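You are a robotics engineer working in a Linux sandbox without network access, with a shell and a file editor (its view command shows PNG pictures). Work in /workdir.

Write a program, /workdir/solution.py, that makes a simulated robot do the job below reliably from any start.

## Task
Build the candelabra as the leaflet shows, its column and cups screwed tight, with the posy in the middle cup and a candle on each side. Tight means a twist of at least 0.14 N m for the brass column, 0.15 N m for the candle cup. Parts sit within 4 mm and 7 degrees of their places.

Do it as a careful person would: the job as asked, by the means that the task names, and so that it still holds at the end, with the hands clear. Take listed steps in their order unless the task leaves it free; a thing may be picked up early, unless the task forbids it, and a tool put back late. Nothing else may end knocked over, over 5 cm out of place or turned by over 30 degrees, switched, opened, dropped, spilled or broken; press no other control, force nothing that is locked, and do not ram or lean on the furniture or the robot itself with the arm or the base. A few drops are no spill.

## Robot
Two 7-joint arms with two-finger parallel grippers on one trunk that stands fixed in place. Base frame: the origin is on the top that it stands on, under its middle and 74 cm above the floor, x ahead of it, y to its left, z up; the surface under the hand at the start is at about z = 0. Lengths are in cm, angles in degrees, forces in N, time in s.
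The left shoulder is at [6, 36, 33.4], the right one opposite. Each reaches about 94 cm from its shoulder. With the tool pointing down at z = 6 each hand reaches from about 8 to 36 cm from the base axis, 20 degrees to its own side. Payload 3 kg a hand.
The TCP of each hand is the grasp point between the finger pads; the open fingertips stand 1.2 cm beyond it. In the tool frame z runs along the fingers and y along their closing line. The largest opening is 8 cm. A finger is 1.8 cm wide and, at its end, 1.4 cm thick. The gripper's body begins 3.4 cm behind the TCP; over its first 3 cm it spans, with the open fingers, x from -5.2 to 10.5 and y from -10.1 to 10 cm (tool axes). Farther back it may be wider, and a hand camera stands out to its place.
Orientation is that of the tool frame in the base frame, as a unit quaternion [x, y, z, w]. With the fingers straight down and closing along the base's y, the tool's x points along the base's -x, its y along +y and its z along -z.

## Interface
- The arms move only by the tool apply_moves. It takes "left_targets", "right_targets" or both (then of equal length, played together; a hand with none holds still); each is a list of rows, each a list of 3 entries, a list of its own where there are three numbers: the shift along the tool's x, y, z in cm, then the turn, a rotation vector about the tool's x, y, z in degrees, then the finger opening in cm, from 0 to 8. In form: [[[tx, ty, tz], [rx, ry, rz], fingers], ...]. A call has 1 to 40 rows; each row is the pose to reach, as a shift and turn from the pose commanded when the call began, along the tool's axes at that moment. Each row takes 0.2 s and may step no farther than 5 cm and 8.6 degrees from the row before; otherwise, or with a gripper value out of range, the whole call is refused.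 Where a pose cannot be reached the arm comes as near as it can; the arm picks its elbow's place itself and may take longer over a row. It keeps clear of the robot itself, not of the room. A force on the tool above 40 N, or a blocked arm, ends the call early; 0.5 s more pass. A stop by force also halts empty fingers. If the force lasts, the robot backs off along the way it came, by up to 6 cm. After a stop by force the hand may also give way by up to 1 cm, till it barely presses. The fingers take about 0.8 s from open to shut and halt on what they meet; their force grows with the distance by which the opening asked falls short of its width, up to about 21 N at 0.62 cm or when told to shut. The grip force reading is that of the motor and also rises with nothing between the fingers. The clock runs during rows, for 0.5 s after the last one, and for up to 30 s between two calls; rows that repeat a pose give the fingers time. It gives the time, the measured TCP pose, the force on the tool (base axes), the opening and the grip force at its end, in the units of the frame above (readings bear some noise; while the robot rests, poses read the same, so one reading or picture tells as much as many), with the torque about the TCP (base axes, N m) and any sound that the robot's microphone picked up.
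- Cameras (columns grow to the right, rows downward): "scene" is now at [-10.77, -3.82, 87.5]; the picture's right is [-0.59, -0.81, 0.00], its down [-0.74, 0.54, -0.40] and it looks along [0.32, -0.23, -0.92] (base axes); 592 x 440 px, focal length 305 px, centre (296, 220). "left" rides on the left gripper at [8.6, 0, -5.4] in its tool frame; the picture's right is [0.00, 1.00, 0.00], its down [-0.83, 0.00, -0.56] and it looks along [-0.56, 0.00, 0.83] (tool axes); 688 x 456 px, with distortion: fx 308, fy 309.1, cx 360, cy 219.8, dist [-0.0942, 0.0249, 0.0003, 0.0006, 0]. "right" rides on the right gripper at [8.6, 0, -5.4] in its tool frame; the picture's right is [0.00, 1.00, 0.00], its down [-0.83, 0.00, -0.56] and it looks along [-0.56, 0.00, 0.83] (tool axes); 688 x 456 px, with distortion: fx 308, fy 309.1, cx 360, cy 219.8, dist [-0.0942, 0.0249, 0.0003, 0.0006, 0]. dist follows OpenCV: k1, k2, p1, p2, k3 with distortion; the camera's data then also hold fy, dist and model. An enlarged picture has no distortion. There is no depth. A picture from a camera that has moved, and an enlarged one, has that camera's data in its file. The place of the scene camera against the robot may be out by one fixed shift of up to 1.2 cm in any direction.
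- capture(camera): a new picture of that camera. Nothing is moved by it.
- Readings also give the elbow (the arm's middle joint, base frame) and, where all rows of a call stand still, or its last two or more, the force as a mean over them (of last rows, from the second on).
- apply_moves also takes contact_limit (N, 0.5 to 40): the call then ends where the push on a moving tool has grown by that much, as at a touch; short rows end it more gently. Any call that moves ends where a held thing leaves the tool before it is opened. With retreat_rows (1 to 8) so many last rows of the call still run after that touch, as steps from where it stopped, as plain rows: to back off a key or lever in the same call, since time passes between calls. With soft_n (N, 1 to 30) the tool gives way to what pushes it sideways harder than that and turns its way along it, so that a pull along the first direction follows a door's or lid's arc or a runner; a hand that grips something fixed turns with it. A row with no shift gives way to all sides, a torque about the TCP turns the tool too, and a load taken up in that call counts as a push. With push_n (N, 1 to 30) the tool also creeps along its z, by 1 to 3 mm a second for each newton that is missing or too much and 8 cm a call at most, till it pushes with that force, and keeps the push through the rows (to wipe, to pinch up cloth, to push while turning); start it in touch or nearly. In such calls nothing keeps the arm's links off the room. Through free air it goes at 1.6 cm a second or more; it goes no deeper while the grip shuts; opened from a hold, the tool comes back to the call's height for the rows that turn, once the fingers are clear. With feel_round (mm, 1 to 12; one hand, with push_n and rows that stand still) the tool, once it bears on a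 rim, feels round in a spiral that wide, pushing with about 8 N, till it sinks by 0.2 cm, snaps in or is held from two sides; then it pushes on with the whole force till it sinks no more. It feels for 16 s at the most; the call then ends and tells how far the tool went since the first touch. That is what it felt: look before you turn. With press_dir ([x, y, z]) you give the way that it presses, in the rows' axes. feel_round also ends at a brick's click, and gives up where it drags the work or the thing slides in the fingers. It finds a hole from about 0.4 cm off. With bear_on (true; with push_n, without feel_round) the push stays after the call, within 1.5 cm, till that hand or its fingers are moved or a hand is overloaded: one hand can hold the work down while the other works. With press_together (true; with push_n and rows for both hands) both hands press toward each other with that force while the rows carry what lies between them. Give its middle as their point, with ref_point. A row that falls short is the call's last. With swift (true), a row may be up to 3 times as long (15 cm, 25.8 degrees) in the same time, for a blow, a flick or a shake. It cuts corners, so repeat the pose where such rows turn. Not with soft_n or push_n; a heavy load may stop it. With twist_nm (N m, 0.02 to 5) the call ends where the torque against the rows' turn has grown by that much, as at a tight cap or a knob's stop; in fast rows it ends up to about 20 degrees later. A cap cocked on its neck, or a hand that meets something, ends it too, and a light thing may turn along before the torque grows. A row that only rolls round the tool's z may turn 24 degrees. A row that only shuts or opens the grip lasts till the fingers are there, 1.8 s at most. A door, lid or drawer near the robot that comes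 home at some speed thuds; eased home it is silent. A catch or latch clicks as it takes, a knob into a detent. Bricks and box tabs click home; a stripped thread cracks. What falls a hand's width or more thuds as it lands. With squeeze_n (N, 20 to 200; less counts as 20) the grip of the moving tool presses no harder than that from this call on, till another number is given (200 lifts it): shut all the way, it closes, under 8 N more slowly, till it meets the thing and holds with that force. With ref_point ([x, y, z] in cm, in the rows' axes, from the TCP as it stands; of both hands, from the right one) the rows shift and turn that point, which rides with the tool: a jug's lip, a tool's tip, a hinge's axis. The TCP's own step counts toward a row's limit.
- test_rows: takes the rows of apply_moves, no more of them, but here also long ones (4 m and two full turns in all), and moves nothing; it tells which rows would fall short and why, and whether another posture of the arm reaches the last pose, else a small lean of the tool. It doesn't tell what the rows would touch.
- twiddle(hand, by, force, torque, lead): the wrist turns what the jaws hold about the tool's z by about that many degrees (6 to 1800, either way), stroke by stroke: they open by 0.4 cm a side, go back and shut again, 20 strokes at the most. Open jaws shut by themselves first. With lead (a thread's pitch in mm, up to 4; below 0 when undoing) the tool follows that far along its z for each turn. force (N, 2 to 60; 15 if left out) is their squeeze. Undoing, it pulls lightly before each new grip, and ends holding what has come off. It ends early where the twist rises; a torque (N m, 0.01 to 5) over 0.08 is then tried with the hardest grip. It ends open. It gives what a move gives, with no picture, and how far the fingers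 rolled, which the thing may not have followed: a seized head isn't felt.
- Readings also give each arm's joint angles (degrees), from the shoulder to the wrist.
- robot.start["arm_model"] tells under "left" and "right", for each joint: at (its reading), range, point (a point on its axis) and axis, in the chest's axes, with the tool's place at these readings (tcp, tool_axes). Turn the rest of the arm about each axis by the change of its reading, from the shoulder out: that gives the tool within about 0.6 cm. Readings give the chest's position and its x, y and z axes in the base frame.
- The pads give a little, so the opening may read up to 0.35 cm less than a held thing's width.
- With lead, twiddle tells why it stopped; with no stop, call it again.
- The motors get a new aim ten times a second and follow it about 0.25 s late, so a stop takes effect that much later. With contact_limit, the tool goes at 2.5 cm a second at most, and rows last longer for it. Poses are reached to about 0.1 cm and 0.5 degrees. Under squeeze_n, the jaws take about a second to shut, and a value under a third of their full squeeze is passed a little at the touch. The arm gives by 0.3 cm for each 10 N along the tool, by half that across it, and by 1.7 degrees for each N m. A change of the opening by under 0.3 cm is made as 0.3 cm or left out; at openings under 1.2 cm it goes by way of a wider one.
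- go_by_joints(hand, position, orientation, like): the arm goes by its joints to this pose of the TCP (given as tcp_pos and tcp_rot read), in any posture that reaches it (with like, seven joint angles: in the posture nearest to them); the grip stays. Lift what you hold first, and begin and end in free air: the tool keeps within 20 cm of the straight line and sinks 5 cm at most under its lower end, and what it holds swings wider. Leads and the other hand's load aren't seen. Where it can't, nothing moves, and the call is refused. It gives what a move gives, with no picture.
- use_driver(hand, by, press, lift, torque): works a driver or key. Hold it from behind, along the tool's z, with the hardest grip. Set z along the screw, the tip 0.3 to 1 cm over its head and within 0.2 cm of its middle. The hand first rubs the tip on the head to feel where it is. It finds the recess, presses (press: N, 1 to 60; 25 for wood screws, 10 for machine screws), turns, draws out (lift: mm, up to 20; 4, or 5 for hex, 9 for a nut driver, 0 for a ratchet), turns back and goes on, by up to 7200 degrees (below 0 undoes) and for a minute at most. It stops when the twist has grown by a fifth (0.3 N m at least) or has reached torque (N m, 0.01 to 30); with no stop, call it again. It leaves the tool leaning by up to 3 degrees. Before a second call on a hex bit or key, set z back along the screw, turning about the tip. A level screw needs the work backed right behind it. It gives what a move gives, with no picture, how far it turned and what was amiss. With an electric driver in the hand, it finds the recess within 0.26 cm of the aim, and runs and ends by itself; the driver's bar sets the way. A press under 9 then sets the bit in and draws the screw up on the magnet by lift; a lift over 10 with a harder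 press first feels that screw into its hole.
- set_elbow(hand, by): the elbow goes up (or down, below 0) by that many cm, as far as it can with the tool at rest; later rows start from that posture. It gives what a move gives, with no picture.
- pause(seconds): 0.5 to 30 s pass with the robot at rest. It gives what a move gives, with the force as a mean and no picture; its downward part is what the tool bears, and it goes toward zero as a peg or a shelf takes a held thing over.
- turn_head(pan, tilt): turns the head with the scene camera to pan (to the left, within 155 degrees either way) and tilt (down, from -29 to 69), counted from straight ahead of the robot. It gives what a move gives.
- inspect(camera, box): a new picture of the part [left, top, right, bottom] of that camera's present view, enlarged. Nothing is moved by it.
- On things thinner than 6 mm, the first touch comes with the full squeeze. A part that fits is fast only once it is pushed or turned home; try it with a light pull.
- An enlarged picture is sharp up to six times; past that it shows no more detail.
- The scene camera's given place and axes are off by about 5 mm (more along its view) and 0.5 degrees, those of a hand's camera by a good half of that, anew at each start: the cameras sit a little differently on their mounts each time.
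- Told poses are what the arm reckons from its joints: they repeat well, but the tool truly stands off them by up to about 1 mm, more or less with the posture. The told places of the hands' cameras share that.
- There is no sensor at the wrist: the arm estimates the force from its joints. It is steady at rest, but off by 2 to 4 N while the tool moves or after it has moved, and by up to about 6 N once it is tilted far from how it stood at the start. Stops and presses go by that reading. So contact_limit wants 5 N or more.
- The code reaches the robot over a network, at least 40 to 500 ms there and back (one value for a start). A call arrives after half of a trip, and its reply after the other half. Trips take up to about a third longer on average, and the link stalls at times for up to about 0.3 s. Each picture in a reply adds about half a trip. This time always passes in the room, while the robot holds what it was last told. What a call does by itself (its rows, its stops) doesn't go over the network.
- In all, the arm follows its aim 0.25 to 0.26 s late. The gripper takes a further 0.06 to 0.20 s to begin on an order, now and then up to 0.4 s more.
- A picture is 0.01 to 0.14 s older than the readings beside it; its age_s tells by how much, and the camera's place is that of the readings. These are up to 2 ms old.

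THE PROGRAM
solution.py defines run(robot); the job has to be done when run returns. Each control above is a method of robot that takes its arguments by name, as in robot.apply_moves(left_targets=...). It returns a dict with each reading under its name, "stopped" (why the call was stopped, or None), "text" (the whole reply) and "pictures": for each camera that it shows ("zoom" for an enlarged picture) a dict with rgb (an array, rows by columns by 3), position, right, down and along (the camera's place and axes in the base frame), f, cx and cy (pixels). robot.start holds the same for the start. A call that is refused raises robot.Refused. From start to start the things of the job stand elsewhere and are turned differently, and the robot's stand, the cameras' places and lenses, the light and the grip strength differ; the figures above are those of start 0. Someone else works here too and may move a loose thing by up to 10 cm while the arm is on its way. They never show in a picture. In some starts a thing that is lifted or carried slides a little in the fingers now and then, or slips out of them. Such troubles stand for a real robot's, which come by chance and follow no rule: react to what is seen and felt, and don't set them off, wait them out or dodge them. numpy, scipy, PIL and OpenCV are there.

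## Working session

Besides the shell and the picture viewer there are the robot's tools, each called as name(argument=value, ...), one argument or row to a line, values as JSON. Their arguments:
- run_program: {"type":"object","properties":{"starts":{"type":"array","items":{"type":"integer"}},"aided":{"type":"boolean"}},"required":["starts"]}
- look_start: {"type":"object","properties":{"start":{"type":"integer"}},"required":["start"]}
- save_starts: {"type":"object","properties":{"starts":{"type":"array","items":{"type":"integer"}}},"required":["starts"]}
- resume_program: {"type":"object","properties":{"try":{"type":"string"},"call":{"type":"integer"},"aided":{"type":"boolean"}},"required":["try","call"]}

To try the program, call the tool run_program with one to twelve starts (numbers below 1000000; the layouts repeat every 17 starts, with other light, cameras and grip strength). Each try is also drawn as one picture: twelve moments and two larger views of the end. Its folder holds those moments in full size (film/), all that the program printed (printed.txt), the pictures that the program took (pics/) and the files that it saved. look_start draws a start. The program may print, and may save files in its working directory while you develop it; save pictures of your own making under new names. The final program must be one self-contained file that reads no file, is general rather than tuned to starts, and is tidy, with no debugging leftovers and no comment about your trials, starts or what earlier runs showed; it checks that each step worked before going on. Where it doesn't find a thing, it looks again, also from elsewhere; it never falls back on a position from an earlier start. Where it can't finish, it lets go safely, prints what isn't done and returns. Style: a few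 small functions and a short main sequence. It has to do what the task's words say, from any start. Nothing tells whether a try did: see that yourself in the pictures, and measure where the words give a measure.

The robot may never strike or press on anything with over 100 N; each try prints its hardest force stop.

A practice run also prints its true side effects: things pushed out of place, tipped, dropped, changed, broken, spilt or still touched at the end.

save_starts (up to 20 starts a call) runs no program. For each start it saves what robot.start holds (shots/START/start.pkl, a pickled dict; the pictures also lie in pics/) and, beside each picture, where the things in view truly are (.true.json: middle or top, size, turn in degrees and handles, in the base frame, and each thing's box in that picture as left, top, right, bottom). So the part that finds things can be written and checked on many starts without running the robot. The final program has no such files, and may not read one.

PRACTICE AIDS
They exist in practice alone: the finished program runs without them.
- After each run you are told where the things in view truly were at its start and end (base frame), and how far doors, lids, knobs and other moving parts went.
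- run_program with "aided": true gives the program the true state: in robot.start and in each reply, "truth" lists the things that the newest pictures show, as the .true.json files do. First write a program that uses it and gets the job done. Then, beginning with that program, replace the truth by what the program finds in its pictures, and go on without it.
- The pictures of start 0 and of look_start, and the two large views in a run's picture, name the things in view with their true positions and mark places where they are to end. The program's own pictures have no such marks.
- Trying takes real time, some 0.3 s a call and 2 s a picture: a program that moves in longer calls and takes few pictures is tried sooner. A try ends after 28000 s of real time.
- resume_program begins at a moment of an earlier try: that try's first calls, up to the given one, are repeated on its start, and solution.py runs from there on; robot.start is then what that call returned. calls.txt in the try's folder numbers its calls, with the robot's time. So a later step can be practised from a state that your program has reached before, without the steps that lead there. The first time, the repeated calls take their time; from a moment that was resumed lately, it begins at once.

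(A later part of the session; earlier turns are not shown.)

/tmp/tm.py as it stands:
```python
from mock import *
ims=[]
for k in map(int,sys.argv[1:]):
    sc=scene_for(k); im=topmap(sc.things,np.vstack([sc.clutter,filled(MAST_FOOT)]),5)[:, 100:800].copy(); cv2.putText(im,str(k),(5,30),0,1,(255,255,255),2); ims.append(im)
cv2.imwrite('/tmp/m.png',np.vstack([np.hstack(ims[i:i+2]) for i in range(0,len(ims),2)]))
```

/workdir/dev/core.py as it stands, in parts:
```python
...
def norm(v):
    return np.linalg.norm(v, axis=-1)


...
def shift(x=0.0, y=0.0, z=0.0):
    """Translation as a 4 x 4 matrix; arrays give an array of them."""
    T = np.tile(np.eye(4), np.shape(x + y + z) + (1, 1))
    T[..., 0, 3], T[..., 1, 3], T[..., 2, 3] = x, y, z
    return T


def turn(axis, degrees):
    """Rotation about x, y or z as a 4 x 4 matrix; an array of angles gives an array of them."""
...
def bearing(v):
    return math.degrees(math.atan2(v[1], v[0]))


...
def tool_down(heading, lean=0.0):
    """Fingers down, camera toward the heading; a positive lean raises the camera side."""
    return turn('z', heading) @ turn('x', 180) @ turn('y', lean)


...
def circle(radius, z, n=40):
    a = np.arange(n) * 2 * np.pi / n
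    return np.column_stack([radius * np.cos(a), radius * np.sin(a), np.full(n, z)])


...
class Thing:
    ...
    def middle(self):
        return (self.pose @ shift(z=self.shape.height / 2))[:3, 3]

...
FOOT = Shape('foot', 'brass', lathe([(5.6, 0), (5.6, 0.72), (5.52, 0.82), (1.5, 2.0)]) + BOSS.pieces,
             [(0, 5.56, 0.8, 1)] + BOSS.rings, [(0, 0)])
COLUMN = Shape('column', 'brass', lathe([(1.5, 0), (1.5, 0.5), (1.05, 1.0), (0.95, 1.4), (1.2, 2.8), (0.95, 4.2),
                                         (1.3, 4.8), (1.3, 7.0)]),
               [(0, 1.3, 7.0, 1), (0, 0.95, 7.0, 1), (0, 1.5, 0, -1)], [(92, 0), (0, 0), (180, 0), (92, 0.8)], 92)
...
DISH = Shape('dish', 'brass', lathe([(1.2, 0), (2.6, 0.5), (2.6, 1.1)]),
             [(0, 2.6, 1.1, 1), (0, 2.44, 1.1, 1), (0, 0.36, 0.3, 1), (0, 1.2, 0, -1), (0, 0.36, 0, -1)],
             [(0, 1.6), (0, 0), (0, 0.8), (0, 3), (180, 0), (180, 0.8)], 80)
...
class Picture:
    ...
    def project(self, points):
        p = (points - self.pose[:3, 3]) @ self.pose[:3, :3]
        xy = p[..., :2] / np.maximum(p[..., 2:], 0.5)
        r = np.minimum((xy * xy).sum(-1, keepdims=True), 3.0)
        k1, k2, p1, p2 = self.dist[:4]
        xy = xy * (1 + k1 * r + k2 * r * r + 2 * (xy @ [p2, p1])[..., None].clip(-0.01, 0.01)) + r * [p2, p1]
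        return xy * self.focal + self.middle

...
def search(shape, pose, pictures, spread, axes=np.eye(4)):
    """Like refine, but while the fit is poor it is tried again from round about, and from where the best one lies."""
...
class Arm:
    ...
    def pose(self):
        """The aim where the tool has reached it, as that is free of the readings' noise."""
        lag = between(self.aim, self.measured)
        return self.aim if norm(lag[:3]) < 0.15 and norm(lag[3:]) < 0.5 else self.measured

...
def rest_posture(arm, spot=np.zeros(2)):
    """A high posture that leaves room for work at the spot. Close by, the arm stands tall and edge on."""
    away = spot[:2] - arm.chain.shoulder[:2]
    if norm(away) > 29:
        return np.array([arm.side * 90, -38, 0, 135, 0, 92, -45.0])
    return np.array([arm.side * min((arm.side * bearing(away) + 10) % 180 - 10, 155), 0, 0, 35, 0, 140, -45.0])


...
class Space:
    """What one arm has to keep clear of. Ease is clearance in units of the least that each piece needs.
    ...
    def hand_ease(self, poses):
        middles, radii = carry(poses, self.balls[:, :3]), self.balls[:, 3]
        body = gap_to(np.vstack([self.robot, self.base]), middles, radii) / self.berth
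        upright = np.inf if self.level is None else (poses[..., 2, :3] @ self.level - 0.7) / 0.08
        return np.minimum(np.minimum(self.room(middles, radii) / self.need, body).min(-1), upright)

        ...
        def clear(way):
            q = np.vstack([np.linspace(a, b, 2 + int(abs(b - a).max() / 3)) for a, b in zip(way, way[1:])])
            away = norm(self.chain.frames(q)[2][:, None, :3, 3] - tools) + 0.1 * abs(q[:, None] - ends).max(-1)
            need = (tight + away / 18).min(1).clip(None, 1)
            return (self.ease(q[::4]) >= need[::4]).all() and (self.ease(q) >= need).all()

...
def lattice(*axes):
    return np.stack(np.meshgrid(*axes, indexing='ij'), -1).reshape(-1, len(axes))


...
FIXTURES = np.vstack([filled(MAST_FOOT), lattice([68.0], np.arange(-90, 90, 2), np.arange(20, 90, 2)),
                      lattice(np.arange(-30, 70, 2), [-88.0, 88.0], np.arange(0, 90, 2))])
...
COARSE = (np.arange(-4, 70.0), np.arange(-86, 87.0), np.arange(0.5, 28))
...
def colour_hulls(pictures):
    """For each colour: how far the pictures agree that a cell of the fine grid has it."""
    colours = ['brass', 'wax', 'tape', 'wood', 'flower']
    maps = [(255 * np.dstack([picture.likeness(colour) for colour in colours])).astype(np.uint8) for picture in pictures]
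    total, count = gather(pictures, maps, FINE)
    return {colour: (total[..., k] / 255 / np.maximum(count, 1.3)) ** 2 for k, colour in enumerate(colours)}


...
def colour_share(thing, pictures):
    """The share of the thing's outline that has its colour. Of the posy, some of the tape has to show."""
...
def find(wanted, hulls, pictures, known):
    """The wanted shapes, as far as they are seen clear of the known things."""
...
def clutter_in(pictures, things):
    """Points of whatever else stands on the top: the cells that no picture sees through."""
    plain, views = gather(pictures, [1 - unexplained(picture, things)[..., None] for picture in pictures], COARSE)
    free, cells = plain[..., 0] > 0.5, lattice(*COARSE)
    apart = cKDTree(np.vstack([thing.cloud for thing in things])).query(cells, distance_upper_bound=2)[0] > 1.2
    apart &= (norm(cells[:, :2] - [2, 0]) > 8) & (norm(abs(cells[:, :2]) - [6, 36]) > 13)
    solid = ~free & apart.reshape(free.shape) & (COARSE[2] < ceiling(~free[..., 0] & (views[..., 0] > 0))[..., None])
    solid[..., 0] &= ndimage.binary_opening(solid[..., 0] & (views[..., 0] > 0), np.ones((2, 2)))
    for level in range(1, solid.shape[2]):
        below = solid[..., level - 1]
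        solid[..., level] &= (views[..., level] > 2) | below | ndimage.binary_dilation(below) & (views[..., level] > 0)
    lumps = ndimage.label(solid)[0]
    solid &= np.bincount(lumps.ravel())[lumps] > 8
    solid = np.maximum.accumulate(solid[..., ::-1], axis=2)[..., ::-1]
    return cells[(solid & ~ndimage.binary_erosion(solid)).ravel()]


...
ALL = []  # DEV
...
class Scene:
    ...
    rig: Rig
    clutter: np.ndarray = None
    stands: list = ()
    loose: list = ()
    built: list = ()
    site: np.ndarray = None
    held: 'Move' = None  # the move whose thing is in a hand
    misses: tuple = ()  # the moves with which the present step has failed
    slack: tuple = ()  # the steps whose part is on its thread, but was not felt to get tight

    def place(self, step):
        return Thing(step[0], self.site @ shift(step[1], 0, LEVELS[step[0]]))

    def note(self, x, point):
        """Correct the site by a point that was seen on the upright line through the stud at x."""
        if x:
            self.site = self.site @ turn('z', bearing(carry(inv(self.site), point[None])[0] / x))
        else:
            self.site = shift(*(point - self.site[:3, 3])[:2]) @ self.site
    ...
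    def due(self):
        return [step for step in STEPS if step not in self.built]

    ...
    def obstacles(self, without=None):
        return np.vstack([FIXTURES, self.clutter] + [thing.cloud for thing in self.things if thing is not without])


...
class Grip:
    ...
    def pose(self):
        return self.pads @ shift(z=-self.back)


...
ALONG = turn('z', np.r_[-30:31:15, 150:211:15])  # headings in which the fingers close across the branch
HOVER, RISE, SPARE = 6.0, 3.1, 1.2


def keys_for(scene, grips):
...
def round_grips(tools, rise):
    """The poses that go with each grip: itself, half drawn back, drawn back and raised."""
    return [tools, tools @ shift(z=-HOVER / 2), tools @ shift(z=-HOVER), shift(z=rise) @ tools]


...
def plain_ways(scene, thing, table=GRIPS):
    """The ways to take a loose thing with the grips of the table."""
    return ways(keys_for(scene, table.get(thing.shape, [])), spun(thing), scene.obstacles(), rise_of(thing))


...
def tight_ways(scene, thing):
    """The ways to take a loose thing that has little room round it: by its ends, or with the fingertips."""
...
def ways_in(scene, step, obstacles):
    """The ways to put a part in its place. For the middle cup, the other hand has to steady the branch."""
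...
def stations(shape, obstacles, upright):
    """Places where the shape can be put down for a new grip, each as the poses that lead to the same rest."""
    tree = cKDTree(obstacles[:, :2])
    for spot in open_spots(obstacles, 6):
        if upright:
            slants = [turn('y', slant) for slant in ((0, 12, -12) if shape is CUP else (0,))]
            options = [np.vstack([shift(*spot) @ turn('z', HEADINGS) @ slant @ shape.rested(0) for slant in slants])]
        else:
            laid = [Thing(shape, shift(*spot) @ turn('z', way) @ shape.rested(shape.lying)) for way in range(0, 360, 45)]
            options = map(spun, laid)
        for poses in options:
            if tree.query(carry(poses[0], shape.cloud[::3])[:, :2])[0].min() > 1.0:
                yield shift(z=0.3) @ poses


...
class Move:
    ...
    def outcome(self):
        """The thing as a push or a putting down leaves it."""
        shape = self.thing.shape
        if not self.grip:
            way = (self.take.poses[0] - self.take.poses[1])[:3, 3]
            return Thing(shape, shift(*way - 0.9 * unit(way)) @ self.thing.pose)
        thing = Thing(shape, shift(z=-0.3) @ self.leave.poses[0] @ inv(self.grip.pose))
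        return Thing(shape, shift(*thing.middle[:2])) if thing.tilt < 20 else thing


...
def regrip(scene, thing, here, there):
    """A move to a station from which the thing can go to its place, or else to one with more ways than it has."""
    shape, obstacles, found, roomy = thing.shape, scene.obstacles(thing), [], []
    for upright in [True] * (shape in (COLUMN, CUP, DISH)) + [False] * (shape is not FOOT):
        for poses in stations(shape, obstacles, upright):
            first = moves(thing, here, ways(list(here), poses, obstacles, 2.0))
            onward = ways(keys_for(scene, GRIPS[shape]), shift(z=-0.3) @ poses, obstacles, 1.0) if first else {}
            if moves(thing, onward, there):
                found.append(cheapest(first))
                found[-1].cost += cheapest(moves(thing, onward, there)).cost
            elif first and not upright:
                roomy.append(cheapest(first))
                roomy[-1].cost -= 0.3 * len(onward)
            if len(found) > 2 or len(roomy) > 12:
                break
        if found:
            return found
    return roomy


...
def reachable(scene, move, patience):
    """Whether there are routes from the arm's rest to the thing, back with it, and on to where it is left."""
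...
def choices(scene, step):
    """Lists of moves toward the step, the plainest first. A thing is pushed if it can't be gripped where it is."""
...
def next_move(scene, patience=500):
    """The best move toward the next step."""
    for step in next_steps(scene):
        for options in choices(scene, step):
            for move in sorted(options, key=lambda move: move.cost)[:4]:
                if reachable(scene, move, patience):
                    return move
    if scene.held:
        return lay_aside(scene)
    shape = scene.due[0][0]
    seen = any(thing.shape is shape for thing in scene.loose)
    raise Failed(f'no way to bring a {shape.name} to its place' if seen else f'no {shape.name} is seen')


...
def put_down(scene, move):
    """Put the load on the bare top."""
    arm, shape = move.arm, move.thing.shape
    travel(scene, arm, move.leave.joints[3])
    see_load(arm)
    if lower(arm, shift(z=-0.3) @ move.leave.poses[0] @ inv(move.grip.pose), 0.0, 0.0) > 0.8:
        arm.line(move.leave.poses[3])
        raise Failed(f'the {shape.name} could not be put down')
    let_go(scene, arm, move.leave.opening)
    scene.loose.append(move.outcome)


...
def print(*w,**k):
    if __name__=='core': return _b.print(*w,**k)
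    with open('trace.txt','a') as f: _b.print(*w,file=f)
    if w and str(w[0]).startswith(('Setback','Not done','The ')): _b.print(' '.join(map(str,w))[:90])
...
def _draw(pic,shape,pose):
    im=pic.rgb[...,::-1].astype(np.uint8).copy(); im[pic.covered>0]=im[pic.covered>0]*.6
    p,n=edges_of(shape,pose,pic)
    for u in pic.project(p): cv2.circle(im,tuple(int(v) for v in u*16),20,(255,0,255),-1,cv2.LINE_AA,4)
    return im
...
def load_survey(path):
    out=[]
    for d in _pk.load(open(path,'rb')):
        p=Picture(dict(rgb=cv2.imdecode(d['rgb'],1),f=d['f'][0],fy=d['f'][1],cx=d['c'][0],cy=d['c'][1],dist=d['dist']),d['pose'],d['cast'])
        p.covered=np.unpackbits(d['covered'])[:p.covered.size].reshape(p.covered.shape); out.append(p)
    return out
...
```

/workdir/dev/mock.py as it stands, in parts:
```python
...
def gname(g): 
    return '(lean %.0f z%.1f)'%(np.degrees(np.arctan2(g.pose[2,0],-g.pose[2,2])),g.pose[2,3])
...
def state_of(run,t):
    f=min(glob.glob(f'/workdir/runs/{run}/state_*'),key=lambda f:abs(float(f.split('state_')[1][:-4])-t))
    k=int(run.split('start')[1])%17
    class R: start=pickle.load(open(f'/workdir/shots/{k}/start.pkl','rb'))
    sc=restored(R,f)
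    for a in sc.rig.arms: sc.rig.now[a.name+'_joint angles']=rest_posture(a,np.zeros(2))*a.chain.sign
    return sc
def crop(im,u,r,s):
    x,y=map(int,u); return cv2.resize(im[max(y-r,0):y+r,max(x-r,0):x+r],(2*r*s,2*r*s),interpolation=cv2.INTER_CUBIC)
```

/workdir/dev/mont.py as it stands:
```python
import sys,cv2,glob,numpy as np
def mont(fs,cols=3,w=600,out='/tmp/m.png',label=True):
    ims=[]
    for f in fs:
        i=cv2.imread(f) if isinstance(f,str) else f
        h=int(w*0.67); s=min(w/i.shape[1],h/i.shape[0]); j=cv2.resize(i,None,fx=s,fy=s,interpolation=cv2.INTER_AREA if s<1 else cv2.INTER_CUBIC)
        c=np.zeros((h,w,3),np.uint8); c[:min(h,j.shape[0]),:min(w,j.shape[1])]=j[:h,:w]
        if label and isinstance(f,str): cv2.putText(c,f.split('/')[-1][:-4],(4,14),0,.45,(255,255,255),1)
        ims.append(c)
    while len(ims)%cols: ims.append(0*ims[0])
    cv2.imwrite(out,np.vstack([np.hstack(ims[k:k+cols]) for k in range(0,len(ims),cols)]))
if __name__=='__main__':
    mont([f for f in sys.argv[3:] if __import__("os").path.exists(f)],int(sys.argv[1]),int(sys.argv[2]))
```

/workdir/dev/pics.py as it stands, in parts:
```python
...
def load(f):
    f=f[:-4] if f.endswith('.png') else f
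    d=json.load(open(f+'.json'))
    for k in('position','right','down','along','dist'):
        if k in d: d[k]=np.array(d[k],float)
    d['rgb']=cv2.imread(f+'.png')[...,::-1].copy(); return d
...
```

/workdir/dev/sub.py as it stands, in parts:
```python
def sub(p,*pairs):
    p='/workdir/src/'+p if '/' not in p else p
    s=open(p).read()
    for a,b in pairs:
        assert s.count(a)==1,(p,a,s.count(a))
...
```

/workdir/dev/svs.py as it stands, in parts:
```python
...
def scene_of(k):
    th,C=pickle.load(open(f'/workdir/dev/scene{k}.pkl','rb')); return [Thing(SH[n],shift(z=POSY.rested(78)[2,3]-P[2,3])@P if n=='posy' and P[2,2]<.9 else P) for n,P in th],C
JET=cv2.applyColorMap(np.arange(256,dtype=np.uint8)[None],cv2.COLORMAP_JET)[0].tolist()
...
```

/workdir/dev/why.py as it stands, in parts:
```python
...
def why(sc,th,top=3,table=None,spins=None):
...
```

```bash
cd /workdir && cat src/f_plan.py
```

```text
# ---------------------------------------------------------------- planning

MAST = np.array([(1.3 - 0.19 * z, 0, z, 2.0) for z in range(9, 80, 2)] + [(-12, 0, 88, 11)])
PEDESTAL = np.array([(0, 0, 2.3, 5.2), (0, 0, 5.8, 3.6)])
MAST_FOOT = lathe([(5.2, 0), (5.2, 3.5), (4.4, 3.6), (4.4, 5.5), (2.8, 5.6), (2.8, 8.7)]) + [
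    block(18.6, 4.5, 2)[0] + (-1.8, 0, 8.7)]
LEVERS = np.array([1, 1, 0.8, 0.8, 0.5, 0.5, 0.3])  # how much each joint moves the hand
HOP = np.array([45, 35, 45, 45, 50, 50, 85])  # how far each joint is sent at a time


def base_balls(arm):
    """Balls that fill the arm's base, with the berth that the robot keeps from it."""
    return np.array([(0, 0, 3, 9.6), (0, 0, 7, 10.2), (0, 0, 11.4, 10.2), (-9.5, -2.3, 6, 7.3), (-9.5, 2.3, 6, 7.3),
                     (0, 0, 18, 7.4), (0, 0, 25.3, 7.0)]) + np.r_[arm.chain.shoulder[:2], 0, 0]


def arm_balls(arm, q):
    """Balls that fill the arm and its hand in the posture q."""
    hand = hand_balls(arm.gap)
    return np.vstack([np.column_stack([arm.chain.balls(q), Chain.RADII + 1]), base_balls(arm),
                      np.column_stack([carry(arm.chain.frames(q)[2], hand[:, :3]), hand[:, 3]])])


def rest_posture(arm, spot=np.zeros(2)):
    """A high posture that leaves room for work at the spot. Close by, the arm stands tall and edge on."""
    away = spot[:2] - arm.chain.shoulder[:2]
    if norm(away) > 29:
        return np.array([arm.side * 90, -38, 0, 135, 0, 92, -45.0])
    return np.array([arm.side * min((arm.side * bearing(away) + 10) % 180 - 10, 155), 0, 0, 35, 0, 140, -45.0])


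def gap_to(balls, middles, radii):
    """The gap between each of the balls (middles, radii) and the nearest of the given ones, up to 8."""
    gaps = np.full(middles.shape[:-1], 8.0)
    if middles.size:
        points = middles.reshape(-1, 3)
        outside = norm(balls[:, :3] - balls[:, :3].clip(points.min(0), points.max(0))) - balls[:, 3]
        square = (middles ** 2).sum(-1)
        for ball in balls[outside < 8 + radii.max()]:
            apart = np.sqrt(abs(square - middles @ (2 * ball[:3]) + ball[:3] @ ball[:3]))
            gaps = np.minimum(gaps, apart - ball[3] - radii)
    return gaps


def least(costs, groups, count):
    """The indices of the so many least costs in each group."""
    order = np.lexsort([costs, groups])
    return order[np.arange(len(order)) - np.searchsorted(groups[order], groups[order]) < count]


@dataclass(eq=False)
class Plan:
    cost: float
    option: int
    poses: np.ndarray
    joints: np.ndarray
    opening: float
    steadying: tuple = None  # the cup that the other hand is to hold, and that hand's plan


class Space:
    """What one arm has to keep clear of. Ease is clearance in units of the least that each piece needs.

    Without an opening, the hand is taken as it is now, with its load.
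    """

    def __init__(self, arm, obstacles, opening=None, margin=0.0, other=None, load=None):
        self.arm, self.chain, load = arm, arm.chain, arm.load if opening is None else load
        self.tree = cKDTree(obstacles, balanced_tree=False, compact_nodes=True)
        self.opening = arm.gap if opening is None else min(opening, 8.0)
        self.balls = hand_balls(self.opening)
        self.need = np.interp(-self.balls[:, 2], [1, 3, 6, 15], [0.12, 0.3, 0.45, 1.0]) + margin
        if load:
            points = thinned(load.cloud, 1.2)
            self.balls = np.vstack([self.balls, np.insert(points, 3, 0, axis=1)])
            self.need = np.r_[self.need, np.full(len(points), 0.5 + margin)]
        self.robot = np.vstack([MAST, PEDESTAL, arm_balls(arm.other, arm.other.joints if other is None else other)])
        self.base, self.margin, self.berth = base_balls(arm), margin, np.interp(margin, [0, 1.5], [1.2, 2.2])
        self.level = load.pose[:3, 2] if load and load.shape is FOOT else None  # the foot is carried level

    def room(self, middles, radii):
        nearest = self.tree.query(middles, eps=0.02, distance_upper_bound=12)[0]
        return np.minimum(nearest, middles[..., 2]) - radii

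    def hand_ease(self, poses):
        middles, radii = carry(poses, self.balls[:, :3]), self.balls[:, 3]
        body = gap_to(np.vstack([self.robot, self.base]), middles, radii) / self.berth
        upright = np.inf if self.level is None else (poses[..., 2, :3] @ self.level - 0.7) / 0.08
        return np.minimum(np.minimum(self.room(middles, radii) / self.need, body).min(-1), upright)

    def link_ease(self, q):
        middles, radii, hand = self.chain.balls(q), Chain.RADII, self.balls[PALM]
        outer = np.concatenate([middles[..., Chain.FOREARM, :], carry(self.chain.frames(q)[2], hand[:, :3])], axis=-2)
        sizes = np.r_[radii[Chain.FOREARM], hand[:, 3]]
        folded = norm(outer[..., None, :] - middles[..., None, Chain.SHOULDER, :]) - sizes[:, None] - radii[Chain.SHOULDER]
        body = [folded.min((-2, -1)), gap_to(self.robot, middles, radii).min(-1),
                gap_to(self.base, middles[..., Chain.FOREARM, :], radii[Chain.FOREARM]).min(-1)]
        room = self.room(middles[..., Chain.BEYOND, :], radii[Chain.BEYOND]).min(-1)
        return np.minimum(np.min(body, axis=0) / self.berth, room / (1.3 + self.margin))

    def ease(self, q):
        return np.minimum(self.hand_ease(self.chain.frames(q)[2]), self.link_ease(q))

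    def strain(self, q):
        """How awkward postures are: near their limits, stretched, with the wrist turned over or the elbow low."""
        near = (np.array([1, 1, 1, 1, 1, 1, 0.7]) * 6 / (self.chain.slack(q) + 2)).sum(1)
        elbow = self.chain.balls(q)[:, Chain.ELBOW, 2].mean(1)
        return near + 2 * ramp(-q[:, 3], -55, -30) + 2 * ramp(-q[:, 5], -5, 20) + 2 * ramp(-elbow, -58, -20)

    def plans(self, options, costs=0.0, groups=None):
        """For each group of options the best that can be done. An option is a row of tool poses joined by straight
        moves, the tightest one first. Gives {group: Plan}."""
        groups = np.zeros(len(options), int) if groups is None else groups
        ease = self.hand_ease(options[:, 0])
        ease[ease >= 1] = self.hand_ease(options[ease >= 1]).min(1)
        costs = costs + 2.5 / np.clip(ease, 0.5, 8)
        clear = np.flatnonzero(ease >= 1)
        index, q = self.chain.solve(options[clear, 0], 8.0)
        if not len(q):
            return {}
        index = clear[index]
        cost = costs[index] + self.strain(q) + 0.001 * abs(q - self.arm.joints).sum(1)
        cost += 3.0 / np.clip(self.link_ease(q), 0.05, 5)
        best = least(cost, index, 4)
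        best = best[least(cost[best], groups[index[best]], max(16, 200 // (groups.max() + 1)))]
        index, cost, path, good = index[best], cost[best], [q[best]], np.ones(len(best), bool)
        for step in range(1, options.shape[1]):
            q, miss = self.chain.follow(path[-1], options[index, step])
            good &= (miss < 0.1) & (abs(q - path[-1]).max(1) < 60)
            path.append(q)
        cost, path = cost + np.max([self.strain(q) for q in path], axis=0), np.stack(path, 1)
        good &= self.link_ease(path).min(1) >= 1
        return {groups[index[k]]: Plan(cost[k], index[k], options[index[k]], path[k], self.opening)
                for k in np.argsort(-cost) if good[k]}

    def moved(self, q, by):
        """The postures that have the tool shifted by each of the given steps from where it is in the posture q."""
        tool, q = self.chain.frames(q)[2], np.tile(q, (len(by), 1))
        for share in (0.35, 0.7, 1):
            q = self.chain.follow(q, shift(*share * by.T) @ tool)[0]
        return q

    def exits(self, q):
        """Rows of postures that lead from q into the open: upward, back along the fingers, or on a trail found before."""
        rows = [self.moved(q, np.outer([7, 15, 25], UP))]
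        for back in self.moved(q, np.outer([-5, -11], self.chain.frames(q)[2][:3, 2])):
            rows.append([back, *self.moved(back, np.outer([7, 15, 23], UP))])
        return rows + [trail[1:] for trail in self.arm.trails if abs(trail[0] - q).max() < 15][-2:]

    def route(self, start, goal, patience=700):
        """Postures from start to goal between which the joints can go straight, or None.

        Ways are grown from both ends till they meet. Near an end, as little room as there is at that end will do.
        """
        ends = np.array([start, goal])
        tight, tools = self.ease(ends) - 0.1 / (0.25 + self.margin), self.chain.frames(ends)[2][:, :3, 3]

        def clear(way):
            q = np.vstack([np.linspace(a, b, 2 + int(abs(b - a).max() / 3)) for a, b in zip(way, way[1:])])
            away = norm(self.chain.frames(q)[2][:, None, :3, 3] - tools) + 0.1 * abs(q[:, None] - ends).max(-1)
            need = (tight + away / 18).min(1).clip(None, 1)
            return (self.ease(q[::4]) >= need[::4]).all() and (self.ease(q) >= need).all()

        def sprouts(q):
            for row in self.exits(q):
                yield from itertools.takewhile(lambda way: clear(way[-2:]), ([q, *row[:k + 1]] for k in range(len(row))))

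        def nearest(ways, q):
            return ways[np.argmin(norm((np.array([way[-1] for way in ways]) - q) * LEVERS))]

        def shortened(way):
            jump = next(k for k in range(len(way) - 1, 0, -1) if k == 1 or clear([way[0], way[k]]))
            return way[:1] + (shortened(way[jump:]) if jump < len(way) - 1 else way[-1:])

        if self.ease(ends)[1] < 0.13:
            return None
        trees = [[[q], *sprouts(q)] for q in ends]
        for out, back in sorted(itertools.product(*trees), key=lambda pair: len(pair[0] + pair[1])):
            if clear([out[-1], back[-1]]):
                return shortened(out + back[::-1])
        for attempt in range(patience):
            own, far = trees[attempt % 2], trees[1 - attempt % 2]
            a, b = (ways[RANDOM.integers(len(ways))][-1] for ways in trees)
            aim = a + RANDOM.random() * (b - a) + RANDOM.normal(0, 12 + attempt / 20, 7)
            way = nearest(own, aim)
            step = way[-1] + (aim - way[-1]) * min(1, RANDOM.uniform(8, 40) / norm((aim - way[-1]) * LEVERS))
            if self.chain.slack(step).min() > 3 and clear([way[-1], step]):
                own.append(way + [step])
                if clear([step, nearest(far, step)[-1]]):
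                    trail = shortened(own[-1] + nearest(far, step)[::-1])
                    self.arm.trails += [trail, trail[::-1]]
                    return trail[::1 - 2 * (attempt % 2)]


def hop(arm, q):
    """Go by the joints to a posture near by; tells whether the tool got there."""
    try:
        stop = arm.swing(q)
    except Refusal as why:
        trace('refused', arm.name, arm.joints.round(), q.round(), arm.other.joints.round(), why)
        stop = arm.through(arm.chain.frames(np.linspace(arm.joints, q, 40))[2][1:], contact_limit=20)
    if stop and 'force' in stop:
        raise Failed(f'the {arm.name} arm met something on its way')
    if stop or abs(arm.joints - q).max() > 12:  # DEV
        trace('astray', arm.name, (arm.joints - q).round(), stop)  # DEV
    return not stop and arm.is_at(arm.chain.frames(q)[2], 1.5)


def keep_to(space, start, goal):
    """Go straight by the joints; tells whether that worked. The robot may hold the elbow otherwise, if there is room."""
    arm, planned = space.arm, min(space.ease(np.linspace(start, goal, 40)).min(), 1)
    for _ in range(10):
        hops = 1 + int((abs(goal - arm.joints) / HOP).max())
        if space.ease(np.linspace(arm.joints, goal, 40)).min() < planned - 0.35 - 0.1 / (0.25 + space.margin):
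            break
        if not hop(arm, arm.joints + (goal - arm.joints) / hops):
            break
        if hops == 1:
            return True
    return False


def go(arm, goal, obstacles):
    """Bring the arm to the posture along a clear route with the widest berth; plan anew where it strays."""
    for _ in range(5):
        for space in (Space(arm, obstacles, margin=margin) for margin in (1.5, 0.7, 0.1)):
            route = space.route(arm.joints, goal)
            if route:
                break
        if route and all(keep_to(space, *leg) for leg in zip(route, route[1:])):
            return
        trace('replan', arm.name, bool(route))
        if arm.is_at(arm.chain.frames(goal)[2], 0.5):
            return
        if not route:
            break
    raise Failed(f'no clear way for the {arm.name} arm')
```

```bash
cd /workdir && cat > /tmp/e4.py <<'EOF'
from why import *
import core
core.trace=lambda *w:None
sc=state_of('038_start45',706)
print(sc.site[:2,3],bearing(sc.site[:,0]))
step=sc.due[0]
there=ways_in(sc,step,sc.obstacles())
print('there',[(a.name,gname(g),round(p.cost,1)) for (a,g),p in there.items()])
for th in sc.loose:
    if th.shape is DISH:
        h=plain_ways(sc,th); print(th.middle,th.tilt,[(a.name,gname(g),round(p.cost,1)) for (a,g),p in h.items()])
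        if not h:
            why(sc,th,2); print('tight',[(a.name,gname(g)) for a,g in tight_ways(sc,th)])
for opts in choices(sc,step):
    print(len(opts),[(m.arm.name,m.grip and gname(m.grip),m.step,reachable(sc,m,300)) for m in sorted(opts,key=lambda m:m.cost)[:4]])
EOF
time ./py /tmp/e4.py; ./py /tmp/tm.py 11
```

```text
[27.71  4.65] 45.0
there [('left', '(lean -45 z1.3)', np.float64(2.6)), ('left', '(lean -15 z1.0)', np.float64(2.6)), ('left', '(lean -25 z1.4)', np.float64(2.5)), ('left', '(lean -35 z1.4)', np.float64(2.5)), ('left', '(lean 45 z1.3)', np.float64(2.3)), ('left', '(lean 0 z1.0)', np.float64(2.5)), ('left', '(lean 0 z1.5)', np.float64(2.5)), ('left', '(lean 15 z1.0)', np.float64(2.3)), ('left', '(lean 35 z1.4)', np.float64(2.2)), ('left', '(lean 25 z1.4)', np.float64(2.2)), ('right', '(lean -35 z1.4)', np.float64(2.9)), ('right', '(lean 45 z1.3)', np.float64(3.2)), ('right', '(lean -45 z1.3)', np.float64(3.1)), ('right', '(lean -25 z1.4)', np.float64(2.8)), ('right', '(lean 35 z1.4)', np.float64(2.8)), ('right', '(lean -15 z1.0)', np.float64(2.8)), ('right', '(lean 25 z1.4)', np.float64(2.4)), ('right', '(lean 0 z1.0)', np.float64(2.6)), ('right', '(lean 0 z1.5)', np.float64(2.6)), ('right', '(lean 15 z1.0)', np.float64(2.4))]
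[ 36.8  -55.48   0.55] 180.0 []
   left hand -4.31 link -9.00 (lean -145 z0.1) 0 3 33 -2.54 clutter[ 42.  -48.    8.5] [-0.57  0.   -0.82]
   left hand -4.36 link -9.00 (lean -145 z0.1) 1 0 35 -2.12 clutter[ 34.  -54.   11.5] [-0.55  0.15 -0.82]
   right hand -3.66 link -1.11 (lean 145 z0.1) 16 3 39 -1.54 clutter[ 36.  -56.    8.5] [-0.29  0.5  -0.82]
   right hand -3.69 link -2.04 (lean -135 z0.2) 1 0 6 -0.44 clutter[ 38.  -52.    0.5] [-0.68  0.18 -0.71]
tight []
[21.55 37.03  2.14] 0.0 []
   left hand -0.19 link 6.67 (lean -25 z1.4) 21 0 20 -0.08 clutter[30.  43.   8.5] [-0.3   0.3  -0.91]
   left hand -0.19 link 6.67 (lean 25 z1.4) 9 0 28 -0.08 clutter[30.  43.   8.5] [-0.3   0.3  -0.91]
   right hand -0.19 link 5.88 (lean -25 z1.4) 21 0 20 -0.08 clutter[30.  43.   8.5] [-0.3   0.3  -0.91]
   right hand -0.19 link 2.96 (lean 25 z1.4) 9 0 28 -0.08 clutter[30.  43.   8.5] [-0.3   0.3  -0.91]
tight []
0 []
0 []
0 []
0 []
real	0m30.605s
user	0m30.729s
sys	0m0.060s
```

View /tmp/m.png

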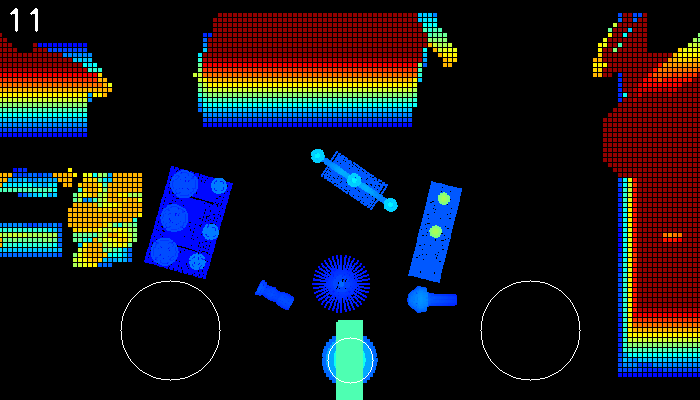

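```bash
cd /workdir && cat > /tmp/e4.py <<'EOF'
from why import *
import core
core.trace=lambda *w:None
for t in (67,367,564,706,788):
    sc=state_of('038_start45',t)
    th=min(sc.loose,key=lambda th:norm(th.middle-[21.6,37,2]))
    h=plain_ways(sc,th); print(t,th.middle,[(a.name,gname(g),round(p.cost,1)) for (a,g),p in h.items()])
    if t in(67,706): why(sc,th,1)
ps=load_survey('runs/038_start45/survey_0705.pkl')
for k,p in enumerate(ps[:5]):
    im=p.rgb[...,::-1].astype(np.uint8).copy()
    C=sc.clutter; C=C[(C[:,0]<38)&(C[:,1]>38)&(C[:,1]<58)&(C[:,2]>8)&(C[:,2]<9)]
    for u in p.project(C): cv2.circle(im,tuple(int(v) for v in u),1,(255,0,255),-1)
    cv2.imwrite(f'/tmp/s{k}.jpg',im)
EOF
time ./py /tmp/e4.py; grep -n "site\|rehears" runs/038_start45/trace.txt | cut -c1-160; python3 dev/mont.py 2 688 /tmp/s3.jpg /tmp/s4.jpg
```

```text
67 [21.55 37.04  2.14] []
   left hand -0.47 link 4.74 (lean 35 z1.4) 8 0 20 -0.56 robot[ 6. 36.  7. 10.] [-0.29  0.5  -0.82]
   right hand -0.47 link 6.67 (lean 35 z1.4) 8 0 20 -0.56 robot[ 6. 36.  7. 10.] [-0.29  0.5  -0.82]
367 [21.55 37.04  2.14] []
564 [21.72 37.04  2.14] []
706 [21.55 37.03  2.14] []
   left hand -0.19 link 6.67 (lean -25 z1.4) 21 0 20 -0.08 clutter[30.  43.   8.5] [-0.3   0.3  -0.91]
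   right hand -0.19 link 5.88 (lean -25 z1.4) 21 0 20 -0.08 clutter[30.  43.   8.5] [-0.3   0.3  -0.91]
788 [21.6  37.    2.13] []
4:[   67]      rehearsal: no way to bring a dish to its place
5:[   67]   site [28.   4.5] 45  4.32 7 5
6:[   67]      rehearsal: no way to bring a dish to its place
7:[   67]   site [15.   1.7] 60 stays 4.55 7 5
8:[   67]      rehearsal: no way to bring a dish to its place
9:[   67]   site [15.   1.7] 135 stays 4.7 7 5
real	0m4.113s
user	0m4.260s
sys	0m0.056s
```

View /tmp/m.png

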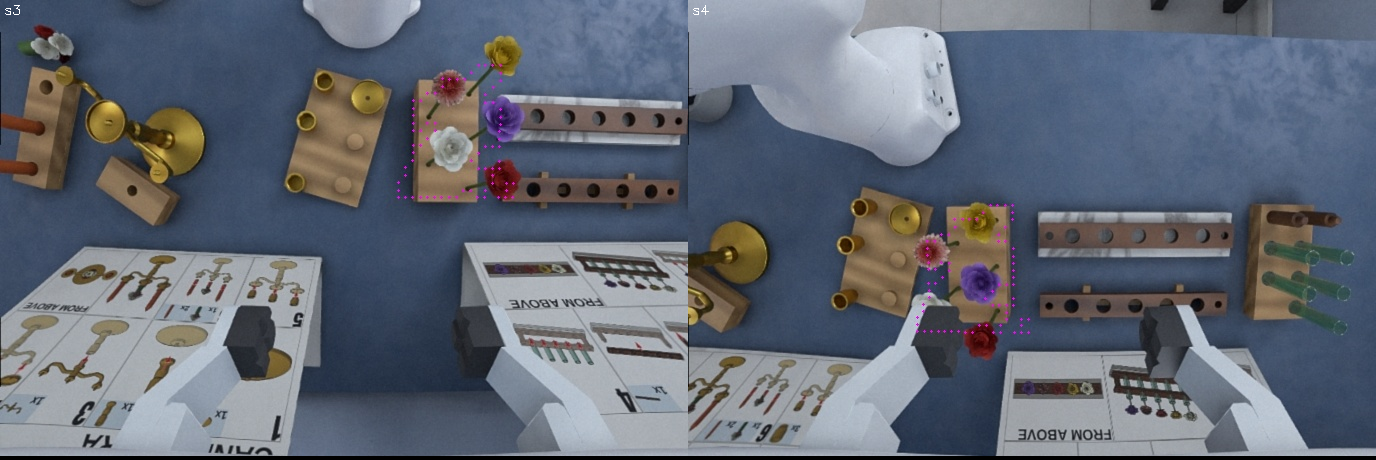

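```bash
cd /workdir && cat > /tmp/e4.py <<'EOF'
from why import *
import core
core.trace=lambda *w:None
for t in (67,706):
    sc=state_of('038_start45',t)
    th=min(sc.loose,key=lambda th:norm(th.middle-[21.6,37,2]))
    sc.loose=[x for x in sc.loose if x.shape is not DISH or x is th]
    arm=sc.rig.arms[0]
    for op in (5.9,):
        sp=Space(arm,sc.obstacles(),op,margin=-.06,other=rest_posture(arm.other,th.middle))
        for rolls in ([0],[-10,-5,0,5,10],[-20,-15,15,20]):
            h,l,r=lattice(np.arange(0,360,4.),np.arange(-56,57,4.),rolls).T
            tools=th.pose@shift(z=.9)@tool_down(h,l)@turn('x',r)@shift(z=-.65)
            e=sp.hand_ease(tools); k=np.argsort(-e)[:60]
            e2=sp.hand_ease(np.stack(round_grips(tools[k],.7),1)).min(1)
            for i in np.argsort(-e2)[:3]: print(t,op,h[k[i]],l[k[i]],r[k[i]],e[k[i]].round(2),e2[i].round(2))
            print('  best grip only',e[k[0]].round(2),h[k[0]],l[k[0]],r[k[0]])
C=sc.clutter
for z in (2.5,5.5,8.5,10.5,12.5,14.5,16.5):
    c=C[(abs(C[:,2]-z)<.1)&(C[:,0]<38)&(C[:,0]>15)&(C[:,1]>38)&(C[:,1]<56)]
    print(z,[(int(x),int(c[c[:,0]==x,1].min())) for x in np.unique(c[:,0])])
EOF
time ./py /tmp/e4.py; python3 - <<'EOF'
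import json,glob
for f in glob.glob('/workdir/shots/11/pics/*scene.true.json'):
    d=json.load(open(f)); d=d if isinstance(d,list) else d.get('things',d)
    for t in d:
        c=t.get('centre') or t.get('top')
        if c[1]>38 and c[1]<60 and c[0]<42: print(t['name'],c,t.get('size'))
EOF
```

```text
67 5.9 128.0 36.0 0.0 0.69 0.69
67 5.9 128.0 32.0 0.0 0.41 0.41
67 5.9 124.0 36.0 0.0 0.16 0.16
  best grip only 0.69 128.0 36.0 0.0
67 5.9 120.0 36.0 10.0 0.79 0.79
67 5.9 124.0 36.0 5.0 0.71 0.71
67 5.9 128.0 36.0 0.0 0.69 0.69
  best grip only 0.79 120.0 36.0 10.0
67 5.9 232.0 12.0 -20.0 0.96 0.96
67 5.9 116.0 36.0 15.0 0.94 0.87
67 5.9 228.0 12.0 -20.0 0.71 0.71
  best grip only 0.96 232.0 12.0 -20.0
706 5.9 132.0 32.0 0.0 0.61 0.61
706 5.9 128.0 32.0 0.0 0.42 0.42
706 5.9 128.0 36.0 0.0 0.38 0.38
  best grip only 0.61 132.0 32.0 0.0
706 5.9 128.0 36.0 5.0 1.16 1.08
706 5.9 124.0 40.0 10.0 0.89 0.89
706 5.9 128.0 32.0 5.0 0.88 0.88
  best grip only 1.16 128.0 36.0 5.0
706 5.9 232.0 16.0 -20.0 1.16 1.16
706 5.9 232.0 12.0 -20.0 0.96 0.96
706 5.9 228.0 16.0 -20.0 0.89 0.89
  best grip only 1.16 232.0 16.0 -20.0
2.5 [(19, 51), (20, 45), (21, 44), (22, 44), (23, 43), (24, 43), (25, 43), (26, 43), (27, 43), (28, 43), (29, 44), (30, 43), (31, 43), (32, 42), (33, 42), (34, 42), (35, 42), (36, 42), (37, 42)]
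5.5 [(19, 51), (20, 51), (21, 45), (22, 45), (23, 43), (24, 43), (25, 43), (26, 43), (27, 43), (28, 43), (29, 45), (30, 43), (31, 43), (32, 42), (33, 42), (34, 42), (35, 42), (36, 42), (37, 42)]
8.5 [(19, 51), (20, 51), (21, 49), (22, 48), (23, 46), (24, 43), (25, 43), (26, 43), (27, 43), (28, 46), (29, 45), (30, 43), (31, 43), (32, 42), (33, 42), (34, 42), (35, 42), (36, 42), (37, 42)]
10.5 [(19, 51), (20, 51), (21, 50), (22, 48), (23, 46), (24, 45), (25, 43), (26, 43), (27, 43), (28, 47), (29, 45), (30, 43), (31, 43), (32, 42), (33, 42), (34, 42), (35, 42), (36, 42), (37, 42)]
12.5 [(19, 51), (20, 51), (21, 50), (22, 48), (23, 46), (24, 45), (25, 45), (26, 45), (27, 45), (28, 49), (29, 45), (30, 43), (31, 43), (32, 42), (33, 42), (34, 42), (35, 42), (36, 42), (37, 42)]
14.5 [(19, 51), (20, 51), (21, 50), (22, 49), (23, 46), (24, 45), (25, 45), (26, 45), (27, 50), (28, 49), (29, 45), (30, 44), (31, 44), (32, 43), (33, 44), (34, 42), (35, 42), (36, 42), (37, 42)]
16.5 [(20, 51), (21, 50), (22, 49), (23, 50), (24, 45), (25, 46), (27, 51), (28, 49), (29, 45), (30, 44), (31, 44), (32, 43), (33, 44), (34, 42), (35, 42), (36, 42), (37, 42)]
red ranunculus [35.3, 52.0, 8.7] [4.0, 3.8, 15.7]
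white rose [31.8, 46.0, 8.9] [4.0, 3.8, 16.2]
purple rose [28.3, 52.0, 8.9] [4.0, 3.8, 16.2]
real	0m12.203s
user	0m12.332s
sys	0m0.072s
```

```bash
cd /workdir && cat > /tmp/p.py <<'EOF'
import sys; sys.path.insert(0,'/workdir/dev')
from sub import *
sub('h_find.py',
("""    solid = np.maximum.accumulate(solid[..., ::-1], axis=2)[..., ::-1]
    return cells[(solid & ~ndimage.binary_erosion(solid)).ravel()]
""","""    return skin((solid * (COARSE[2] + 0.5)).max(2))


def skin(heights):
    \"\"\"The cells of the coarse grid on the surface of a map of heights.\"\"\"
    solid = COARSE[2] < heights[..., None]
    return lattice(*COARSE)[(solid & ~ndimage.binary_erosion(solid)).ravel()]


def pared(clutter):
    \"\"\"The clutter less a cm all round, as the pictures make it out wider than it is. Slim things keep their size.\"\"\"
    heights = np.zeros((len(COARSE[0]), len(COARSE[1])))
    np.maximum.at(heights, tuple((clutter[:, :2] - [COARSE[0][0], COARSE[1][0]]).astype(int).T), clutter[:, 2] + 0.5)
    core = ndimage.grey_erosion(heights, size=3)
    return skin(np.where(heights > ndimage.grey_dilation(core, size=5) + 2, heights, core))
"""))
sub('i_scene.py',
("""    slack: tuple = ()  # the steps whose part is on its thread, but was not felt to get tight
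""","""    slack: tuple = ()  # the steps whose part is on its thread, but was not felt to get tight
    paring: int = 0  # by how many cm the clutter is taken to be slimmer than it looks
"""),
("""        return np.vstack([FIXTURES, self.clutter] + [thing.cloud for thing in self.things if thing is not without])
""","""        clutter = functools.reduce(lambda points, _: pared(points), range(self.paring), self.clutter)
        return np.vstack([FIXTURES, clutter] + [thing.cloud for thing in self.things if thing is not without])
"""))
sub('j_grips.py',
("""    for step in next_steps(scene):
        for options in choices(scene, step):
            for move in sorted(options, key=lambda move: move.cost)[:4]:
                if reachable(scene, move, patience):
                    return move
""","""    for scene.paring in range(3):
        for options in (options for step in next_steps(scene) for options in choices(scene, step)):
            for move in sorted(options, key=lambda move: move.cost)[:4]:
                if reachable(scene, move, patience):
                    return move
"""),
("""HOVER, RISE, SPARE = 6.0, 3.1, 1.2
""","""HOVER, RISE, SPARE = 6.0, 3.1, 1.2
BY_TOUCH = 0.55  # the last of the way down to the bare top
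"""),
("yield shift(z=0.3) @ poses","yield shift(z=BY_TOUCH) @ poses"),
("thing = Thing(shape, shift(z=-0.3) @ self.leave","thing = Thing(shape, shift(z=-BY_TOUCH) @ self.leave"),
("shift(z=-0.3) @ poses, obstacles, 1.0)","shift(z=-BY_TOUCH) @ poses, obstacles, 1.0)"))
sub('k_work.py',("shift(z=-0.3) @ move.leave.poses[0]","shift(z=-BY_TOUCH) @ move.leave.poses[0]"))
EOF
python3 /tmp/p.py; ./build; cat > /tmp/e4.py <<'EOF'
from why import *
import core
core.trace=lambda *w:None
for t in (706,788):
    sc=state_of('038_start45',t); t0=time.time()
    m=next_move(sc); print(t,sc.paring,m.thing.middle,m.arm.name,m.grip and gname(m.grip),m.step,time.time()-t0)
EOF
./py /tmp/e4.py & dev/lg 038_start41 220 60 330 | head -40; wait
```

```text
[ 78] survey 78.5 [('foot', 24.1, 0.3, 1.6, 0), ('branch', 30.9, 13.8, 3.5, 0), ('dish', 38.5, 30.7, 2.1, 0), ('dish', 32.0, 33.2, 2.1, 0), ('dish', 25.4, 35.7, 2.1, 0), ('column', 11.1, -2.6, 1.4, 92), ('cup', 3.7, 19.8
[ 78] site [24.1 0.3] 165 stays 2.76 7 12
[ 78] MOVE column [11.1 -2.6 1.4] left lean 99 z2.9 -> ('station', array([ 38.5, -17.2, 2.4])) cost -1.8 cpu 139
[ 123] look column [11.22 -2.32 1.4 ] moved [ 0.12 0.24 -0.02] 0.2deg q 0.91 x 0.89 err [-0.08 -0.02 0. ]
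[ 130] gap 2.12 2.6
Setback: the column slipped from the fingers
[ 200] survey 199.8 [('branch', 31.0, 13.8, 3.5, 0), ('dish', 38.5, 30.7, 2.1, 0), ('dish', 31.9, 33.0, 2.1, 0), ('dish', 25.3, 35.7, 2.1, 0), ('cup', 3.7, 19.8, 1.7, 0), ('cup', 36.1, 24.4, 2.5, 0), ('cup', 29.6, 26.9, 
Setback: no column is seen
[ 288] survey 288.0 [('branch', 31.0, 13.9, 3.5, 0), ('dish', 38.5, 30.6, 2.1, 0), ('dish', 32.0, 33.0, 2.1, 0), ('dish', 25.4, 35.6, 2.1, 0), ('cup', 3.6, 19.9, 1.7, 0), ('cup', 36.1, 24.1, 2.5, 0), ('cup', 29.6, 26.6, 
Setback: no column is seen
706 1 [21.55 37.03  2.14] right (lean -21 z1.6) None 36.68627405166626
788 1 [21.6  37.    2.13] right (lean -23 z1.7) None 35.194461822509766
```

```bash
cd /workdir && cat > /tmp/e4.py <<'EOF'
from why import *
import core
core.trace=lambda *w:None
sc=state_of('038_start41',200); ps=load_survey('runs/038_start41/survey_0199.pkl')
print(sc.site[:2,3],[s[0].name for s in sc.built])
sc0=state_of('038_start41',78)
pose,q=search(FOOT,sc0.site,ps,[.3,.3,0,0,0,0]); print(pose[:3,3],q,colour_share(Thing(FOOT,pose),ps))
hulls=colour_hulls(ps); core.ALL.clear()
print([(t.middle,t.merit) for t in find([FOOT],hulls,ps,sc.stands)],[(t.middle.round(1),round(t.merit,2)) for t in core.ALL])
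core.ALL.clear(); find([COLUMN],hulls,ps,sc.things); print([(t.middle.round(1),round(t.tilt),round(t.merit,2)) for t in core.ALL])
for k in (1,6):
    p=ps[k]; im=core._draw(p,FOOT,sc.site); cv2.imwrite(f'/tmp/s{k}.jpg',crop(im,p.project(np.array([24.,2,1])),110,3))
EOF
./py /tmp/e4.py;  python3 dev/mont.py 2 660 /tmp/s1.jpg /tmp/s6.jpg; cat runs/038_start41/calls.txt | awk '$2>128 && $2<150' | cut -c1-150 | head -20
```

```text
[25.51  1.45] ['foot']
[26.18  1.64  0.  ] 0.45644796380090497 0.6301045890236233
[(array([25.9 ,  6.35,  1.68]), np.float64(1.03383844043339))] [(array([25.9,  6.4,  1.7]), np.float64(1.03)), (array([25.2,  3. ,  1.7]), np.float64(0.43)), (array([29. ,  4.6,  1.7]), np.float64(0.38)), (array([22.7,  9. ,  1.7]), np.float64(0.29))]
[(array([22.8, -1.3,  1.4]), 92, np.float64(0.84)), (array([22.1,  2.7,  1.4]), 92, np.float64(0.64)), (array([31.1, 14.2,  3.5]), 0, np.float64(0.64)), (array([31. , 14. ,  3.5]), 180, np.float64(0.58)), (array([24.5,  1.8,  1.4]), 92, np.float64(0.51)), (array([39. , 29.3,  2.2]), 92, np.float64(0.43))]
57 128.5 s apply_moves
58 130.0 s apply_moves
59 131.0 s apply_moves
60 133.6 s go_by_joints
61 134.7 s apply_moves
62 136.1 s apply_moves
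63 138.4 s go_by_joints
64 141.0 s go_by_joints
65 143.9 s go_by_joints
66 144.9 s apply_moves
67 147.7 s go_by_joints
```

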